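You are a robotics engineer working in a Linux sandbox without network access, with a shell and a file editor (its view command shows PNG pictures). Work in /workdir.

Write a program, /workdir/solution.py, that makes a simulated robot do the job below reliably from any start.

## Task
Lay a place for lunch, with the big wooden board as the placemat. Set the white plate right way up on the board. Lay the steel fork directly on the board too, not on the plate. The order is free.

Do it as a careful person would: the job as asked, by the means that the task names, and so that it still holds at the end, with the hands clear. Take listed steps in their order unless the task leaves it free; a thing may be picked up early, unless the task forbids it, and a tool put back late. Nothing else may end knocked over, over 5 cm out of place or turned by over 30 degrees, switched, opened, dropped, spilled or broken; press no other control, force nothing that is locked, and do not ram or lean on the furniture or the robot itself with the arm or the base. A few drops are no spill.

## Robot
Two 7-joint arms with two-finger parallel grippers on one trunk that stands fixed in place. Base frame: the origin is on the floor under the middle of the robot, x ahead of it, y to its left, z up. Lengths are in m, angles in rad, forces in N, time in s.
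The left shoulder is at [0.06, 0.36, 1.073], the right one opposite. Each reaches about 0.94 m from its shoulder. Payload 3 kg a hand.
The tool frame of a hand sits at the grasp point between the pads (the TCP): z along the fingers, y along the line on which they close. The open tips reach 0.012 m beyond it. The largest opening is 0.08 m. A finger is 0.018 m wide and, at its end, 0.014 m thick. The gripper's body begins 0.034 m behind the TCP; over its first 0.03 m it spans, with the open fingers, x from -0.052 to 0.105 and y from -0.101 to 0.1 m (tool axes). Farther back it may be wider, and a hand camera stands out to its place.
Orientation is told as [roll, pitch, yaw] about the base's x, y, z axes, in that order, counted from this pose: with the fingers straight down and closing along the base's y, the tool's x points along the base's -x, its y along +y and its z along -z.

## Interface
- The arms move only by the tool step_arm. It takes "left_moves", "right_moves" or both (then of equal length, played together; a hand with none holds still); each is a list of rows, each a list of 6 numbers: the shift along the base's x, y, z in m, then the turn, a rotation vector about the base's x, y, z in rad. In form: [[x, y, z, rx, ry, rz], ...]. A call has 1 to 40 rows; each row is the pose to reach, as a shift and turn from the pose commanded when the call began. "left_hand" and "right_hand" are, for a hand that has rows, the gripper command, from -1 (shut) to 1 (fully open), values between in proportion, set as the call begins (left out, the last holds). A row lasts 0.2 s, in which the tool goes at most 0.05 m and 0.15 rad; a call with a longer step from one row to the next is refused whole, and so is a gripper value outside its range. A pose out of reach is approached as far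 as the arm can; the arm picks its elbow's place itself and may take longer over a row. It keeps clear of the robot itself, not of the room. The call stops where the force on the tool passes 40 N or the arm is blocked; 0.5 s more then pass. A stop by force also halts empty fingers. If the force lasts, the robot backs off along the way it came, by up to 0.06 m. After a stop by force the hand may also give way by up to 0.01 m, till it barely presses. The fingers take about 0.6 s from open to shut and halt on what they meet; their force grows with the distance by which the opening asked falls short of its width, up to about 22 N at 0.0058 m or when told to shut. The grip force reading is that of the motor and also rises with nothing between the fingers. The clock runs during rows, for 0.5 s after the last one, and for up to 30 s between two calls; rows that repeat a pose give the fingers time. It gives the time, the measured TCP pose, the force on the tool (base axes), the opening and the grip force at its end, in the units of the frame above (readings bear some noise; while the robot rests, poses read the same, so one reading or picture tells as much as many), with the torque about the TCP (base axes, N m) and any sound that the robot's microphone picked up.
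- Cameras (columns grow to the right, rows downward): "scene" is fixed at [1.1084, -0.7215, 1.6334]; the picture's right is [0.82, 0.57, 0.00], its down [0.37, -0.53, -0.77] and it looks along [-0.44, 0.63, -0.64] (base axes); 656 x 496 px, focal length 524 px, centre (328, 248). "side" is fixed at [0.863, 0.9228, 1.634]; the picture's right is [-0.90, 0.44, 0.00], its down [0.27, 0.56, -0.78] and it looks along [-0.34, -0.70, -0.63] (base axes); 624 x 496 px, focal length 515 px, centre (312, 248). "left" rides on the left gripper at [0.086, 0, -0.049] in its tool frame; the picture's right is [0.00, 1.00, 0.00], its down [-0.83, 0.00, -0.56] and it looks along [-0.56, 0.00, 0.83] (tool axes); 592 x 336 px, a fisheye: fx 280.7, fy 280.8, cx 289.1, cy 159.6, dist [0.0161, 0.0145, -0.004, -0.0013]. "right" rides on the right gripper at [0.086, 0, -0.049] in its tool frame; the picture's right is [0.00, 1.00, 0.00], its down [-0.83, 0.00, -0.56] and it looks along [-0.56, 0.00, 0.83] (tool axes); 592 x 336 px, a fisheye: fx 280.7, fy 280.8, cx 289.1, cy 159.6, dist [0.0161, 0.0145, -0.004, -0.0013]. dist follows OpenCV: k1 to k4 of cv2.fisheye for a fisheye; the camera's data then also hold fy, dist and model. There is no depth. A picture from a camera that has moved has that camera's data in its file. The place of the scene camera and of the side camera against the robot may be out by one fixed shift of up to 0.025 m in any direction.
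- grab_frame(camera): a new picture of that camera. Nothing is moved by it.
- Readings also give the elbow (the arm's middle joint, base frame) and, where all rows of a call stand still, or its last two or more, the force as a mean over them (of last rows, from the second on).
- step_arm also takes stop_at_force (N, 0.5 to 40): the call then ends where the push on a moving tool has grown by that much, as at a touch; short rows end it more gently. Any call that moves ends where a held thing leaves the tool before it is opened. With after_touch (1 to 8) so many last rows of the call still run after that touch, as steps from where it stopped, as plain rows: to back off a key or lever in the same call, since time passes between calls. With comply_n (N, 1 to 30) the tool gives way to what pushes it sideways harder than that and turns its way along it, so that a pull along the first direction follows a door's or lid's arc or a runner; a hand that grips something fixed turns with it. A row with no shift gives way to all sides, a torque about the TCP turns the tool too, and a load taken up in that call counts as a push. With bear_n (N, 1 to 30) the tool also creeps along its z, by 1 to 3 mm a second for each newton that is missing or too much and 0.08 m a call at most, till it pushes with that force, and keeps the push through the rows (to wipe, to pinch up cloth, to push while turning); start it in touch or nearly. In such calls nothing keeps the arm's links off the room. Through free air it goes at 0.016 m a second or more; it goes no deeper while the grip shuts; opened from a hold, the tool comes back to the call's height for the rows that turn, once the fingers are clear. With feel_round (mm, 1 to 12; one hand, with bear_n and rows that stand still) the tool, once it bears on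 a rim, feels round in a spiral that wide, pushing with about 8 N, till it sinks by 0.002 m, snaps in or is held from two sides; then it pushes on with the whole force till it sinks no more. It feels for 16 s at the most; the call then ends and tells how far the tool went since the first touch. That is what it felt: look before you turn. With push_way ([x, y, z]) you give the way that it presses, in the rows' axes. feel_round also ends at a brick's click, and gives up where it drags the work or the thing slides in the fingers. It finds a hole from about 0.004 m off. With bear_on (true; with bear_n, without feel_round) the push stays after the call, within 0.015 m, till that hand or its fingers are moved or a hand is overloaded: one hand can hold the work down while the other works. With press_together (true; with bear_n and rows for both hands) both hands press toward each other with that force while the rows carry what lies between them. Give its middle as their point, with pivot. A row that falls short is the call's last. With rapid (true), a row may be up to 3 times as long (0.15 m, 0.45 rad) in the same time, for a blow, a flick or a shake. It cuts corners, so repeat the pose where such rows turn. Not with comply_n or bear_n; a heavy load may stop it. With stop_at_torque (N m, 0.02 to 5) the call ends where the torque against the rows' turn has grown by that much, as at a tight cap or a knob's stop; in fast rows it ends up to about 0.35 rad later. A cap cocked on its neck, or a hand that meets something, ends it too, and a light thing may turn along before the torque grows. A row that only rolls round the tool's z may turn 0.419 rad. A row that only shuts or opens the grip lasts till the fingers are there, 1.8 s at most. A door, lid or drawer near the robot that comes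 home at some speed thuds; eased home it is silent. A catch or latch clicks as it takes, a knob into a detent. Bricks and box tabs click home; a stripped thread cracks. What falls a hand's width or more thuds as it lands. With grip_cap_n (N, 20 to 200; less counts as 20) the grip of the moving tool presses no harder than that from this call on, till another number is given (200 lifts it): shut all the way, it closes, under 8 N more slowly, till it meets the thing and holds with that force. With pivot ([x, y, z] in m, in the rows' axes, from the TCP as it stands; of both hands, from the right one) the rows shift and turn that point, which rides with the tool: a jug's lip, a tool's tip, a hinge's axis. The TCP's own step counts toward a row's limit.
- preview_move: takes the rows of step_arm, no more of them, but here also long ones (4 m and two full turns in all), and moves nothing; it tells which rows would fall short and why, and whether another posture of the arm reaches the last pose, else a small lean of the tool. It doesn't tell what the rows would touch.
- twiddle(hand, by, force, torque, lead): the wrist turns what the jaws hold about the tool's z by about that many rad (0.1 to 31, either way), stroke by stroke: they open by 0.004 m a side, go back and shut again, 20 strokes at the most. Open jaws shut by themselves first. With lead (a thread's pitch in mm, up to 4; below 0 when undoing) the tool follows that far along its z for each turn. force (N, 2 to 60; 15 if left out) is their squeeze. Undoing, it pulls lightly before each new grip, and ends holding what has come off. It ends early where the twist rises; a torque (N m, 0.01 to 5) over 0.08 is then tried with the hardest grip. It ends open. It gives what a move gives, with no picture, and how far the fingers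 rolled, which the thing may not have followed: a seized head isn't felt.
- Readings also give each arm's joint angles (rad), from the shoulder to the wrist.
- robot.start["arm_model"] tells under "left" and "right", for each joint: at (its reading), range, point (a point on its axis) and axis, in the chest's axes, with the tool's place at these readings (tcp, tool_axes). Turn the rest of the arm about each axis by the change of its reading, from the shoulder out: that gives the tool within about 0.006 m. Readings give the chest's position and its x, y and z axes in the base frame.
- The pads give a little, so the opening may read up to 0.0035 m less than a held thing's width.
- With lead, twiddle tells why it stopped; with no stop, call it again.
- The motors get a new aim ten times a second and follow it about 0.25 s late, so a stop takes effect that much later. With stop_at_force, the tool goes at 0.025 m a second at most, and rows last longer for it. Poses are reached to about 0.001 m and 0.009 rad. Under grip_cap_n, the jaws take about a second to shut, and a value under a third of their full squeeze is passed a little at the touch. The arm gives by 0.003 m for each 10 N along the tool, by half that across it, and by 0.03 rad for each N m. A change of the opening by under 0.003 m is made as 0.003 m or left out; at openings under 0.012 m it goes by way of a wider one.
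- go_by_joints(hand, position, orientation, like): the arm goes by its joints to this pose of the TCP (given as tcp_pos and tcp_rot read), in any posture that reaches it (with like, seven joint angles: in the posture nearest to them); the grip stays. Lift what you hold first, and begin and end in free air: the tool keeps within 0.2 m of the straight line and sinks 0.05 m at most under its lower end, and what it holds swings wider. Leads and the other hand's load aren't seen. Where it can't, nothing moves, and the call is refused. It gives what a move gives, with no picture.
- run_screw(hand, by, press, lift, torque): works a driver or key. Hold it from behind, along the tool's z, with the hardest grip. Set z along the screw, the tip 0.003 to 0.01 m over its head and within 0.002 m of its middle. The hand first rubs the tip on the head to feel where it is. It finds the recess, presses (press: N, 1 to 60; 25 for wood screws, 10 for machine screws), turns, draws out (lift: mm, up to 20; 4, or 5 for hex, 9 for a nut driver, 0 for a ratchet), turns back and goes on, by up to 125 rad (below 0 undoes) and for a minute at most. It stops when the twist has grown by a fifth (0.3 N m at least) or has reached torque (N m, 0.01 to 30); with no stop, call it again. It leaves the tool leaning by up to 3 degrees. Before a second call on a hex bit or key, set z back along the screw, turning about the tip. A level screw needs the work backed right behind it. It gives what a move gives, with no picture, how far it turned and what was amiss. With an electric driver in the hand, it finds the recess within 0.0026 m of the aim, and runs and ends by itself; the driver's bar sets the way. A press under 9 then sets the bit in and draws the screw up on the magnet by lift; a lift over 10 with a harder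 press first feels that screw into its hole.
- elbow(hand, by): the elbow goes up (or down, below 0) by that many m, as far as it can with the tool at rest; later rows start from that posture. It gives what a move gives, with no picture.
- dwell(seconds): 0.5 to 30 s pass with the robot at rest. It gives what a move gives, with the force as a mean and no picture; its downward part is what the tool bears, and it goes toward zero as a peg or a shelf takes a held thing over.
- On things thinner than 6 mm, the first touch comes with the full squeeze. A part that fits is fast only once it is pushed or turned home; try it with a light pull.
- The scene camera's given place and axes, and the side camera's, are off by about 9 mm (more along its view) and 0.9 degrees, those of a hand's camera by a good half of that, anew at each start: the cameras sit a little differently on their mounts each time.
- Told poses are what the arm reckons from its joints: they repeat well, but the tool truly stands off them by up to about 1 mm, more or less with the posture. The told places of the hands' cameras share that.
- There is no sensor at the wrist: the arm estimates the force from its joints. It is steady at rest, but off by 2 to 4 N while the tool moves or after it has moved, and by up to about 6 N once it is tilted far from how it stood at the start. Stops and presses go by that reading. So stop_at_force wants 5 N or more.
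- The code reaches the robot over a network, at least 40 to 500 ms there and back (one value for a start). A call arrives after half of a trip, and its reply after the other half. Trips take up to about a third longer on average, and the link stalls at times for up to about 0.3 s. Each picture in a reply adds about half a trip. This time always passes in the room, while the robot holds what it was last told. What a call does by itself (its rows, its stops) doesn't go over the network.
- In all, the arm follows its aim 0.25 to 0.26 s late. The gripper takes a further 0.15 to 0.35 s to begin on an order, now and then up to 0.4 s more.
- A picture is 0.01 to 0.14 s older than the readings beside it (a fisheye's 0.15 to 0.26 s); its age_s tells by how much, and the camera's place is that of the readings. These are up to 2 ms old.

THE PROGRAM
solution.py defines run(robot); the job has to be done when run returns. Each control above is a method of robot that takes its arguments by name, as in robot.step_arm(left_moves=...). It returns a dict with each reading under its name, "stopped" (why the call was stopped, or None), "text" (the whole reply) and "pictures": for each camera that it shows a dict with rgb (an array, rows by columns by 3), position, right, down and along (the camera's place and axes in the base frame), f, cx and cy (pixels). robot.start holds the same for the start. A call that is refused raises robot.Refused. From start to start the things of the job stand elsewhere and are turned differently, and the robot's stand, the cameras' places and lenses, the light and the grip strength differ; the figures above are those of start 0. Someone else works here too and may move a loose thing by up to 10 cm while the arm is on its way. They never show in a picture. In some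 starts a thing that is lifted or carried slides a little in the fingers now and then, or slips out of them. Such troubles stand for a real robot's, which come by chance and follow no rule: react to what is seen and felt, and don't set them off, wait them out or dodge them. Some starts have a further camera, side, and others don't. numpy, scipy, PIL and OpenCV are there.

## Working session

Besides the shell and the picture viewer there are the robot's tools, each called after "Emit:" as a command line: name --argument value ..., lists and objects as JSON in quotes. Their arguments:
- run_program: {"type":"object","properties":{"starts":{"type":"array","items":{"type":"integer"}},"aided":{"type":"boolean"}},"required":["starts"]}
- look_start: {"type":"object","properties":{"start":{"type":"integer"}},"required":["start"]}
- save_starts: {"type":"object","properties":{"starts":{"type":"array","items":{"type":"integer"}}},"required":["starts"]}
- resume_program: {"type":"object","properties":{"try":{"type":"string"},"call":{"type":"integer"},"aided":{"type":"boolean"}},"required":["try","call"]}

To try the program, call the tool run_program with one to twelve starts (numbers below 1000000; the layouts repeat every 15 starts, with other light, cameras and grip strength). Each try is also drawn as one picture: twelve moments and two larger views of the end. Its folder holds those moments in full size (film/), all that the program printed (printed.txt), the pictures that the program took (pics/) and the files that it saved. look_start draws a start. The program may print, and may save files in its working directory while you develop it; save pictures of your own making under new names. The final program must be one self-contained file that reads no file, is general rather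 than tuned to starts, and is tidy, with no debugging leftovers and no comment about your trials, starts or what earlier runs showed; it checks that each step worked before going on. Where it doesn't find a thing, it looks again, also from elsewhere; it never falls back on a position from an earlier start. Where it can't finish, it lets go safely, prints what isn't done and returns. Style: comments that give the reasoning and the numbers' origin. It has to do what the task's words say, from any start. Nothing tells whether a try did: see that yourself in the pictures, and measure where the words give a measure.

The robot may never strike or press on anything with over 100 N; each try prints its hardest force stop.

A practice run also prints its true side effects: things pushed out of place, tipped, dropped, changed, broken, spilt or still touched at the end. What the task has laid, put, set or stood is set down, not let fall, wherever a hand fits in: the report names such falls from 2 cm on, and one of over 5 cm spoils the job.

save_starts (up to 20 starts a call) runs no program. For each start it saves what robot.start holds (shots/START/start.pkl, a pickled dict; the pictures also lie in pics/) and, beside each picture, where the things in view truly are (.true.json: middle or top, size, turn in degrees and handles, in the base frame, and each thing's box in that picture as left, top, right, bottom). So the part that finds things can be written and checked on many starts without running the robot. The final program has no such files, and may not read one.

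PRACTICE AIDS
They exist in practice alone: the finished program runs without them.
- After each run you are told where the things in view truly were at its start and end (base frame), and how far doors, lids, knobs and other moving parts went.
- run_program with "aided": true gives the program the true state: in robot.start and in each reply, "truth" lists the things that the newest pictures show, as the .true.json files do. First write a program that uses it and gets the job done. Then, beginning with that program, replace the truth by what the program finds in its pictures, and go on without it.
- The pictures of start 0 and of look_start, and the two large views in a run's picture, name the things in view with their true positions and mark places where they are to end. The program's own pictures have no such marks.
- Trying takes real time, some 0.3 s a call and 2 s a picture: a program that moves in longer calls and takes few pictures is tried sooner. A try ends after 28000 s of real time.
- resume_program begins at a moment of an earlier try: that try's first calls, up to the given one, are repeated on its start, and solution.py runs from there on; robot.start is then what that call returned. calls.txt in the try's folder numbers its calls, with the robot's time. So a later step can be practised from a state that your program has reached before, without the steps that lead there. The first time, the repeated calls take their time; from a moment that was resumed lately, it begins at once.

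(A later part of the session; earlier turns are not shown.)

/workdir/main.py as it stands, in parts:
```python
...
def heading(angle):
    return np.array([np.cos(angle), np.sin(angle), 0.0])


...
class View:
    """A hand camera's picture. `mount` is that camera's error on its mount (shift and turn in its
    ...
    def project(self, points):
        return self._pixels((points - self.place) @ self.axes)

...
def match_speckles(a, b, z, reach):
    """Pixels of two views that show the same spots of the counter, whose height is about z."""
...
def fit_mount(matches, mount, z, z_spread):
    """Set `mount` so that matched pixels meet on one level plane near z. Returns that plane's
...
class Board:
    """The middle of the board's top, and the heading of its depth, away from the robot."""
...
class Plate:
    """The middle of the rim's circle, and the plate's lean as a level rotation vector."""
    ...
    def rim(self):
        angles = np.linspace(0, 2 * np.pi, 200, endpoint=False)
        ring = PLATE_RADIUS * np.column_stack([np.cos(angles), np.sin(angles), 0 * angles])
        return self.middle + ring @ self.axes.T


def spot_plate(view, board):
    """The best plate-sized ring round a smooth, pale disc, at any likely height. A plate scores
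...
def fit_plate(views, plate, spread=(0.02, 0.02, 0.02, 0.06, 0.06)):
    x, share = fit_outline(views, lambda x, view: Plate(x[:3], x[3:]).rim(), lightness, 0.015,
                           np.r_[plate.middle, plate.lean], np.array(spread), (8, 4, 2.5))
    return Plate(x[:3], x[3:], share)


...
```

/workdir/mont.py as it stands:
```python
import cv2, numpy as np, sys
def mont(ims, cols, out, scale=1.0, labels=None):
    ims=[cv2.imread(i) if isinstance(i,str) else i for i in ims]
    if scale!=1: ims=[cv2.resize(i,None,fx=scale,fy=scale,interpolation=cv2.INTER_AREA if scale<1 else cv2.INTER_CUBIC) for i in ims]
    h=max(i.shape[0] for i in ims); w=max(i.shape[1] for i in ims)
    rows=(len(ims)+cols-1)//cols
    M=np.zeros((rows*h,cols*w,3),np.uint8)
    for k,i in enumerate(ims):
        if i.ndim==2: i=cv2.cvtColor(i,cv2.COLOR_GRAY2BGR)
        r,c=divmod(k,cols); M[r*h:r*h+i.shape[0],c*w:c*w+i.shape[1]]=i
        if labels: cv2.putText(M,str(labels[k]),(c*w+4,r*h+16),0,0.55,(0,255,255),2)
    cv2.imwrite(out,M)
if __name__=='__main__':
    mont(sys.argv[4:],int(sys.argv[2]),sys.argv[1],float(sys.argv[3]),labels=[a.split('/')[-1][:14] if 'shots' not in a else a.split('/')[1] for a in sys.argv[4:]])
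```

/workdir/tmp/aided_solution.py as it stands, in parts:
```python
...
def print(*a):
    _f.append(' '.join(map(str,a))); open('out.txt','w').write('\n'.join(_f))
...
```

```bash
cd /workdir && grep -B4 -h "^STOP" runs/012*/out.txt | grep -v "^STOP" | cut -c1-170; grep -h REACH runs/012*/out.txt | cut -c1-130
```

```text
97 t=141 right [0.7669, -0.3097, 0.9896] [0.007, -0.002, 0.157] w=0.0078 F=[0.7, -1.6, -1.0]  G=40.7 
98 t=143 right [0.7323, -0.2461, 0.9905] [-0.004, -0.005, -0.019] w=0.008 F=[0.7, 0.6, -0.9]  G=0.2 
  place_fork -> False 
99 t=143 right [0.732, -0.2461, 0.9998] [-0.004, -0.005, -0.018] w=0.0 F=[0.6, 0.6, -0.6]  G=28.2 stopped in row 1 (right hand): the held thing left the tool; the command
--
80 t=147 right [0.7903, -0.4949, 0.9246] [0.0, 0.0, 1.16] w=0.008 F=[-1.2, 2.2, -0.6]  G=30.7 
  pick_fork -> -0.027 
  plate_in_place -> True 
81 t=149 right [0.791, -0.4943, 0.9784] [-0.002, 0.0, 1.161] w=0.0 F=[-0.9, 0.0, -2.0]  G=22.5 stopped in row 5 (right hand): the held thing left the tool; the commanded 
--
96 t=156 right [0.7158, -0.5449, 0.9243] [0.0, -0.004, 1.464] w=0.0077 F=[-0.2, 0.2, 2.1]  G=44.1 
  pick_fork -> -0.027 
  plate_in_place -> True 
97 t=158 right [0.7153, -0.5455, 0.9755] [-0.002, -0.004, 1.464] w=0.0 F=[-0.1, 0.4, -0.9]  G=32.4 stopped in row 5 (right hand): the held thing left the tool; the comman
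--
121 t=190 right [0.7157, -0.5515, 0.9244] [0.004, 0.004, 1.483] w=0.0077 F=[-1.8, -0.1, 0.8]  G=44.2 
  pick_fork -> -0.027 
  plate_in_place -> True 
122 t=191 right [0.7153, -0.551, 0.9642] [0.004, 0.004, 1.483] w=0.0 F=[-0.4, -0.2, 0.2]  G=30.5 stopped in row 4 (right hand): the held thing left the tool; the commande
--
94 t=144 right [0.7623, -0.507, 0.9244] [0.007, 0.0, -1.018] w=0.0078 F=[0.8, -0.8, -0.2]  G=44.1 
  pick_fork -> -0.027 
  plate_in_place -> True 
95 t=146 right [0.7623, -0.5065, 0.9695] [0.007, 0.0, -1.018] w=0.0 F=[1.7, -0.9, -1.3]  G=34.0 stopped in row 5 (right hand): the held thing left the tool; the commanded
33 t=54 left [0.7217, -0.0826, 0.9943] [-0.005, 0.002, -0.006] w=0.0202 F=[0.5, 1.0, 0.0]  G=0.1  REACH
35 t=61 left [0.7191, -0.0817, 1.0055] [-0.003, 0.004, -0.006] w=0.0202 F=[-0.5, 1.3, 0.3]  G=0.0  REACH
32 t=55 left [0.7453, -0.0466, 0.9837] [0.005, 0.0, 0.0] w=0.0199 F=[-1.5, 0.7, -2.3]  G=0.0  REACH
33 t=56 left [0.744, -0.0446, 0.9945] [0.005, 0.0, 0.0] w=0.0199 F=[-0.2, 0.5, -2.3]  G=0.0  REACH
34 t=63 left [0.7428, -0.0438, 1.0052] [0.005, 0.0, 0.0] w=0.0199 F=[-0.4, 0.1, -3.5]  G=0.0  REACH
33 t=57 left [0.7211, -0.0838, 0.9935] [-0.002, -0.002, -0.004] w=0.0198 F=[-1.4, 0.2, -1.2]  G=0.2  REACH
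34 t=64 left [0.7193, -0.0821, 1.0056] [-0.002, -0.002, -0.002] w=0.0198 F=[1.0, 0.5, 0.7]  G=0.1  REACH
32 t=51 left [0.7463, -0.0474, 0.9837] [-0.002, -0.002, 0.0] w=0.0198 F=[-0.6, 0.0, -0.9]  G=0.0  REACH
33 t=53 left [0.7451, -0.0466, 0.993] [-0.002, -0.002, 0.0] w=0.0198 F=[1.0, 0.8, -1.4]  G=0.1  REACH
34 t=59 left [0.7428, -0.0459, 1.0045] [-0.002, -0.002, 0.0] w=0.0198 F=[0.2, 2.2, -1.5]  G=0.0  REACH
31 t=48 left [0.7612, -0.0255, 0.965] [0.0, 0.002, 0.0] w=0.0204 F=[-0.1, -0.5, 2.9]  G=0.0  REACH
32 t=48 left [0.7597, -0.0246, 0.9767] [0.0, 0.002, 0.0] w=0.0204 F=[0.9, -0.1, 3.4]  G=0.0  REACH
33 t=55 left [0.7589, -0.0236, 0.9855] [-0.002, 0.0, 0.0] w=0.0204 F=[2.2, -0.7, 2.6]  G=0.1  REACH
34 t=57 left [0.6659, -0.135, 1.0562] [-0.002, -0.002, -0.002] w=0.0202 F=[2.0, -1.1, 0.2]  G=0.0  REACH
```

```bash
cd /workdir && for d in runs/008* runs/011* runs/012*; do awk -v d=${d: -3} '/pick_plate -> True/{f=1; printf "%s: %s | ", d, prev; next} /place_plate/{if(f)print ""; f=0} {if (match($0,/w=[0-9.]+/)) {w=substr($0,RSTART+2,RLENGTH-2); match($0,/G=[0-9.]+/); g=substr($0,RSTART+2,RLENGTH-2); prev=w"/"g; if(f) printf "%s ", prev}}' $d/out.txt; done; grep -n -B6 -A6 "force" runs/006_start200/out.txt | cut -c1-260 | head -40
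```

```text
202: 0.0051/21.1 | 0.0054/20.9 0.0054/20.9 0.0054/21.2 0.0054/20.6 0.0046/20.6 0.0046/21.6 0.0157/0.1 0.0157/0.7 0.0154/0.1 
203: 0.0046/34.0 | 0.0043/33.6 0.0043/33.6 0.0043/34.3 0.0043/34.6 0.0043/34.0 0.0162/0.1 0.0165/0.6 0.0162/0.0 
204: 0.0049/38.2 | 0.0044/37.8 0.0047/37.8 0.0047/38.1 0.0047/37.4 0.0044/37.5 0.0164/0.1 0.0164/0.2 0.0164/0.0 
205: 0.0052/32.4 | 0.0044/32.3 0.0044/32.1 0.0044/31.8 0.0044/31.7 0.0044/32.5 0.0044/31.8 0.0163/0.1 0.0163/0.1 0.0163/0.2 
206: 0.005/24.0 | 0.0048/23.6 0.0048/23.9 0.0048/24.3 0.0048/23.9 0.0046/24.0 0.016/0.5 0.016/0.1 0.0155/0.0 
209: 0.0048/38.7 | 0.0044/39.1 0.0044/38.4 0.0044/38.6 0.0044/39.2 0.0044/38.6 0.0166/1.2 0.0166/1.1 0.0163/0.2 
210: 0.0049/27.5 | 0.0047/27.0 0.0047/27.0 0.0047/26.6 0.0047/27.1 0.0045/27.1 0.0166/0.0 0.0166/1.1 0.0166/0.1 
212: 0.0048/33.9 | 0.0046/34.0 0.0046/33.4 0.0046/34.4 0.0046/34.0 0.0046/34.1 0.0156/0.9 0.0156/0.7 0.0156/0.0 
213: 0.0051/35.2 | 0.0046/34.9 0.0046/34.4 0.0046/35.4 0.0046/35.4 0.0044/34.9 0.0155/0.0 0.0155/0.1 0.0155/0.0 
215: 0.0051/26.4 | 0.0044/27.2 0.0044/26.8 0.0044/27.3 0.0044/26.8 0.0044/27.2 0.0163/0.1 0.0163/0.1 0.0163/0.1 
216: 0.0049/41.2 | 0.0045/40.8 0.0045/40.6 0.0045/40.9 0.0045/41.4 0.0043/40.4 0.0167/1.1 0.0167/1.1 0.0164/0.1 
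217: 0.0052/24.4 | 0.0049/23.6 0.0052/23.8 0.0052/24.1 0.0052/23.8 0.0044/23.7 0.0153/0.1 0.0156/0.1 0.0156/0.1 
218: 0.0052/30.8 | 0.0046/31.6 0.0049/30.4 0.0049/31.1 0.0049/31.3 0.0046/31.3 0.0157/0.2 0.0157/0.2 0.0155/0.0 
219: 0.0048/42.1 | 0.0044/42.0 0.0044/42.3 0.0044/42.5 0.0044/41.9 0.0044/42.2 0.0167/0.5 0.0167/0.3 0.0165/0.0 
220: 0.0048/40.3 | 0.0044/40.8 0.0044/41.2 0.0044/40.8 0.0044/40.4 0.0044/40.9 0.0166/0.7 0.0166/0.9 0.0166/0.0 
221: 0.0051/22.0 | 0.0053/21.8 0.0053/22.5 0.0053/21.9 0.0053/21.7 0.0046/21.9 0.0158/0.3 0.0158/1.3 0.0156/0.1 
222: 0.0053/29.8 | 0.0046/29.9 0.0046/29.6 0.0046/30.1 0.0046/29.4 0.0046/30.3 0.016/0.9 0.016/0.2 0.0156/0.2 
223: 0.0049/35.8 | 0.0044/35.5 0.0044/36.1 0.0044/36.4 0.0044/35.6 0.0044/36.3 0.0165/0.5 0.0165/0.8 0.0163/0.3 
224: 0.0048/44.1 | 0.0044/43.8 0.0044/44.2 0.0044/44.1 0.0044/43.5 0.0044/43.9 0.0165/0.7 0.0165/0.7 0.0165/0.0 
225: 0.0051/44.4 | 0.0045/43.8 0.0045/44.7 0.0045/44.1 0.0045/43.8 0.0042/44.3 0.0165/0.6 0.0165/0.5 0.0162/0.1 
226: 0.0048/24.0 | 0.0055/24.1 0.0055/24.5 0.005/23.7 0.0046/23.7 0.0043/24.1 0.0166/0.4 0.0166/0.6 0.0163/0.1 
39-31 t=56 left [0.6361, 0.373, 0.9846] [1.086, -0.004, -1.267] w=0.04 F=[0.4, 2.4, -1.2] [0.033, 0.079, -0.052, 2.334, -2.491, 0.414, 1.105]
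40-32 picture 9 left
41-  fit_plate -> Plate([0.7213 0.3999 0.993 ] [-0.004 -0.005] s=0.99) 
42-33 t=60 left [0.6368, 0.3726, 0.9864] [1.1, 0.002, -1.271] w=0.005 F=[0.7, 2.7, 1.9] [0.037, 0.075, -0.051, 2.337, -2.499, 0.431, 1.108]
43-  pick_plate -> True 
44-34 t=62 left [0.6357, 0.3738, 1.0439] [1.089, -0.01, -1.269] w=0.0044 F=[-0.1, 1.8, -4.3] [0.021, -0.033, -0.07, 2.318, -2.349, 0.309, 0.929]
45:35 t=66 left [0.5947, 0.1859, 1.0477] [1.074, 0.004, -1.574] w=0.0096 F=[2.0, 2.5, 0.3] [0.185, -0.079, 0.103, 2.367, -2.238, 0.318, 0.836]stopped in row 11 (left hand): the force on the tool passed its limit at 40 N (t
46-  place_plate -> False 
47-36 t=67 left [0.594, 0.1867, 1.1301] [1.072, 0.004, -1.574] w=0.0086 F=[0.0, 2.5, -1.1] [0.133, -0.215, 0.105, 2.356, -1.854, 0.202, 0.419]
48-  lay_plate -> False 
49-38 t=71 left [0.6631, 0.2409, 1.2142] [0.0, 0.0, -1.201] w=0.08 F=[1.5, -0.1, 0.4] 
50-39 picture 10 left
51-  spot_plate -> Plate([0.6755 0.184  0.9332] [0. 0.] s=0.77) 
```

```bash
cd /workdir && cat > off.py <<'E'
import pickle,glob,itertools,numpy as np,importlib
import main as M
np.set_printoptions(precision=4, suppress=True, linewidth=170)
def load(d,z=0.91):
    L=pickle.load(open(d+'/log.pkl','rb'))
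    mounts={'left':np.zeros(6),'right':np.zeros(6)}
    V=[M.View(e['pic'],mounts[e['cam']],e['opening'] if e['opening'] is not None else 0.08) if e['cam'] in mounts else None for e in L]
    matches={}
    for h in mounts:
        vs=[v for v,e in zip(V,L) if e['cam']==h][:3]
        if len(vs)<3: continue
        for reach in (0.025,0.006):
            matches[h]=[m for a,b in itertools.combinations(vs,2) for m in M.match_speckles(a,b,z,reach)]
            M.fit_mount(matches[h],mounts[h],z,1e-5)
    return L,V,mounts,matches
BX={}
def truth(d):
    import re
    s=int(d.split('start')[1])%15
    return s
E
cat > t12.py <<'E'
from off import *
rng=np.random.default_rng(0)
for d in sorted(glob.glob('runs/012_*')):
    L,V,mounts,matches=load(d)
    b=M.Board([0.7,0,0.928],0)
    p=M.fit_plate([V[6]],M.spot_plate(V[6],b))
    for e in V[:3]: matches['left']+=M.match_speckles(V[7],e,0.91,0.006)
    M.fit_mount(matches['left'],mounts['left'],0.91,1e-5)
    p=M.fit_plate([V[6],V[7]],p)
    out=f"{d[-3:]} {p.middle} {p.lean} {p.score:.2f} |"
    for k in (8,9):
        if V[k].told_place[2]>1.1: continue
        for sp in ((0.004,0.004,0.002,0.002,0.002),(0.004,0.004,0.003,0.02,0.02)):
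            q=M.fit_plate([V[k]],p,sp)
            neg=[]
            for _ in range(8):
                h=M.Plate(p.middle+rng.uniform(0.015,0.1)*M.heading(rng.uniform(0,7)),p.lean)
                n=M.fit_plate([V[k]],h,sp); neg.append(n.score*(np.linalg.norm(n.middle-h.middle)<0.008))
            out+=f" {q.score:.2f} d={np.linalg.norm(q.middle-p.middle)*1000:.1f} neg={max(neg):.2f};"
    print(out)
E
python t12.py
```

```text
215 [0.7204 0.4012 0.9925] [-0.0085 -0.0024] 0.97 | 0.88 d=0.9 neg=0.72; 0.96 d=1.5 neg=0.86; 0.97 d=0.9 neg=0.69; 0.95 d=1.3 neg=0.92;
216 [0.7707 0.3497 0.9924] [-0.0007 -0.0049] 0.93 | 0.99 d=2.0 neg=0.70; 0.99 d=2.4 neg=0.86; 1.00 d=2.1 neg=0.96; 1.00 d=2.4 neg=0.95;
217 [0.7203 0.3493 0.992 ] [-0.002  -0.0072] 0.94 | 0.89 d=1.5 neg=0.58; 0.95 d=2.3 neg=0.94; 0.90 d=2.2 neg=0.92; 0.96 d=2.2 neg=0.99;
218 [0.7713 0.399  0.9905] [-0.0066 -0.0126] 0.93 | 0.54 d=4.0 neg=0.73; 0.64 d=2.2 neg=0.92;
219 [0.8213 0.3491 0.9922] [-0.0024 -0.0084] 0.94 | 1.00 d=2.1 neg=0.75; 1.00 d=2.4 neg=0.90;
220 [0.7711 0.3976 0.9931] [ 0.0017 -0.0052] 0.96 | 0.92 d=2.2 neg=0.80; 0.98 d=2.6 neg=0.79; 0.98 d=2.5 neg=0.90; 0.98 d=1.7 neg=1.00;
221 [0.7696 0.3991 0.9922] [-0.0032 -0.0055] 1.00 | 0.95 d=1.2 neg=0.88; 0.89 d=1.7 neg=0.86; 0.95 d=1.1 neg=0.89; 0.94 d=2.4 neg=0.98;
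222 [0.7714 0.3478 0.9917] [-0.0044 -0.0098] 0.93 | 0.92 d=1.5 neg=0.61; 0.97 d=2.6 neg=0.89; 1.00 d=1.8 neg=0.86; 1.00 d=3.2 neg=0.97;
223 [0.7217 0.3512 0.9936] [-0.0027 -0.0007] 0.97 | 0.98 d=1.6 neg=0.67; 0.98 d=1.6 neg=0.86; 0.96 d=1.0 neg=0.83; 0.96 d=1.3 neg=1.00;
224 [0.8209 0.3504 0.9926] [ 0.0005 -0.0036] 0.98 | 0.95 d=1.3 neg=0.90; 1.00 d=1.4 neg=0.72; 0.84 d=2.0 neg=0.96; 0.91 d=2.6 neg=1.00;
225 [0.8203 0.3998 0.9926] [ 0.0009 -0.0057] 0.99 | 1.00 d=1.9 neg=0.59; 1.00 d=2.0 neg=0.71; 1.00 d=1.6 neg=0.98; 1.00 d=2.3 neg=0.96;
226 [0.7183 0.3006 0.9921] [-0.0097 -0.007 ] 0.95 | 0.85 d=1.7 neg=0.77; 0.82 d=1.3 neg=0.86; 0.63 d=1.6 neg=0.90; 0.93 d=2.0 neg=1.00;
```

```bash
cd /workdir && cat > t13.py <<'E'
from off import *
import cv2
from mont import mont
ims=[]
for d in ('runs/012_start218','runs/012_start226'):
    L,V,mounts,matches=load(d)
    b=M.Board([0.7,0,0.928],0)
    p=M.fit_plate([V[6]],M.spot_plate(V[6],b))
    for e in V[:3]: matches['left']+=M.match_speckles(V[7],e,0.91,0.006)
    M.fit_mount(matches['left'],mounts['left'],0.91,1e-5)
    p=M.fit_plate([V[6],V[7]],p)
    for k in (7,8,9):
        im=np.ascontiguousarray(np.uint8(L[k]['pic']['rgb'])[...,::-1])
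        for q in V[k].project(p.rim())[::3]: cv2.circle(im,tuple(int(round(x)) for x in q),1,(0,0,255),-1)
        ims.append(im)
mont(ims,3,'tmp/m.png',0.9)
E
python t13.py
```

```text
(no output)
```

View /workdir/tmp/m.png

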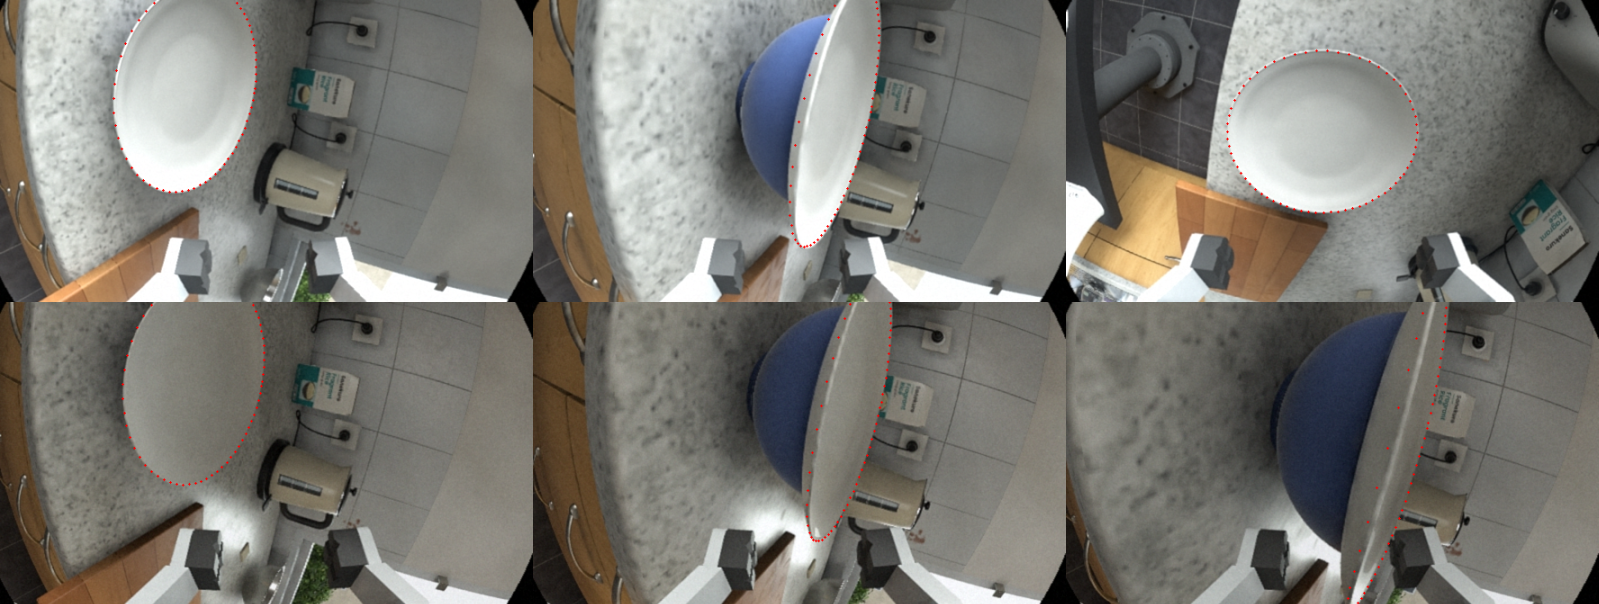

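```bash
cd /workdir && for d in runs/008* runs/011* runs/012*; do if grep -q "pick_fork -> None" $d/out.txt; then echo ${d: -3} $(grep "spot_fork" $d/out.txt | awk -F'[][]' '{split($2,a," "); split($3,b," "); printf "(%.3f %.3f %s %s) ", a[1],a[2],b[1],b[2]}' | cut -c1-260); fi; done; python - <<'E'
import pickle,glob,numpy as np
for d in sorted(glob.glob('/workdir/runs/00[45]_*')):
    L=pickle.load(open(d+'/log.pkl','rb'))
    ps=[t['middle'][:2] for e in L for t in (e['truth'] or []) if t['name']=='fork' and t['middle'][2]<0.925]
    ps=np.array(ps); 
    if len(ps) and np.abs(ps-ps[0]).max()>0.02:
        k=np.argmax(np.linalg.norm(ps-ps[0],axis=1)>0.02); print(d[-3:],ps[0],ps[k],np.hypot(*(ps[0]-[0.06,-0.36])).round(3),np.hypot(*(ps[k]-[0.06,-0.36])).round(3))
E
```

```text
202 (0.648 0.412 -2.364 s=0.14)) (0.753 -0.534 2.169 s=0.43)) (0.752 -0.528 2.162 s=0.64)) (0.786 -0.581 2.176 s=0.43)) (0.786 -0.580 2.169 s=0.67))
210 (1.039 0.660 1.503 s=0.18)) (0.782 -0.448 -0.883 s=0.54)) (0.782 -0.449 -0.89 s=0.75)) (0.804 -0.396 -0.531 s=0.53)) (0.804 -0.396 -0.561 s=0.72)) (0.771 -0.185 -0.007 s=0.67))
212 (0.737 0.433 0.389 s=0.18)) (0.833 -0.527 -1.137 s=0.66)) (0.833 -0.526 -1.137 s=0.79)) (0.768 -0.459 -1.175 s=0.53)) (0.770 -0.461 -1.175 s=0.81)) (0.713 -0.234 0.015 s=0.68))
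220 (0.992 0.684 -1.586 s=0.18)) (0.775 -0.393 -0.008 s=0.52)) (0.773 -0.392 -0.037 s=0.69)) (0.789 -0.306 0.172 s=0.42)) (0.791 -0.306 0.157 s=0.61)) (0.753 -0.248 -0.015 s=0.51)) (0.754 -0.248 -0.015 s=0.61)) (0.713 -0.183 -0.015 s=0.65))
224 (0.785 0.430 0.441 s=0.18)) (0.706 -0.431 1.489 s=0.56)) (0.707 -0.427 1.481 s=0.71)) (0.719 -0.520 1.436 s=0.50)) (0.718 -0.522 1.466 s=0.79)) (0.718 -0.528 1.459 s=0.59)) (0.717 -0.527 1.481 s=0.74)) (0.718 -0.528 1.481 s=0.58)) (0.717 -0.530 1.511 s=0.77))
225 (0.822 0.501 0.314 s=0.14)) (0.779 -0.446 -0.89 s=0.65)) (0.781 -0.448 -0.875 s=0.77)) (0.778 -0.532 -1.017 s=0.59)) (0.775 -0.528 -1.025 s=0.77)) (0.777 -0.531 -1.017 s=0.51)) (0.771 -0.523 -1.01 s=0.78)) (0.762 -0.183 -0.022 s=0.62))Traceback (most recent call last):
  File "<stdin>", line 4, in <module>
KeyError: 'middle'
```

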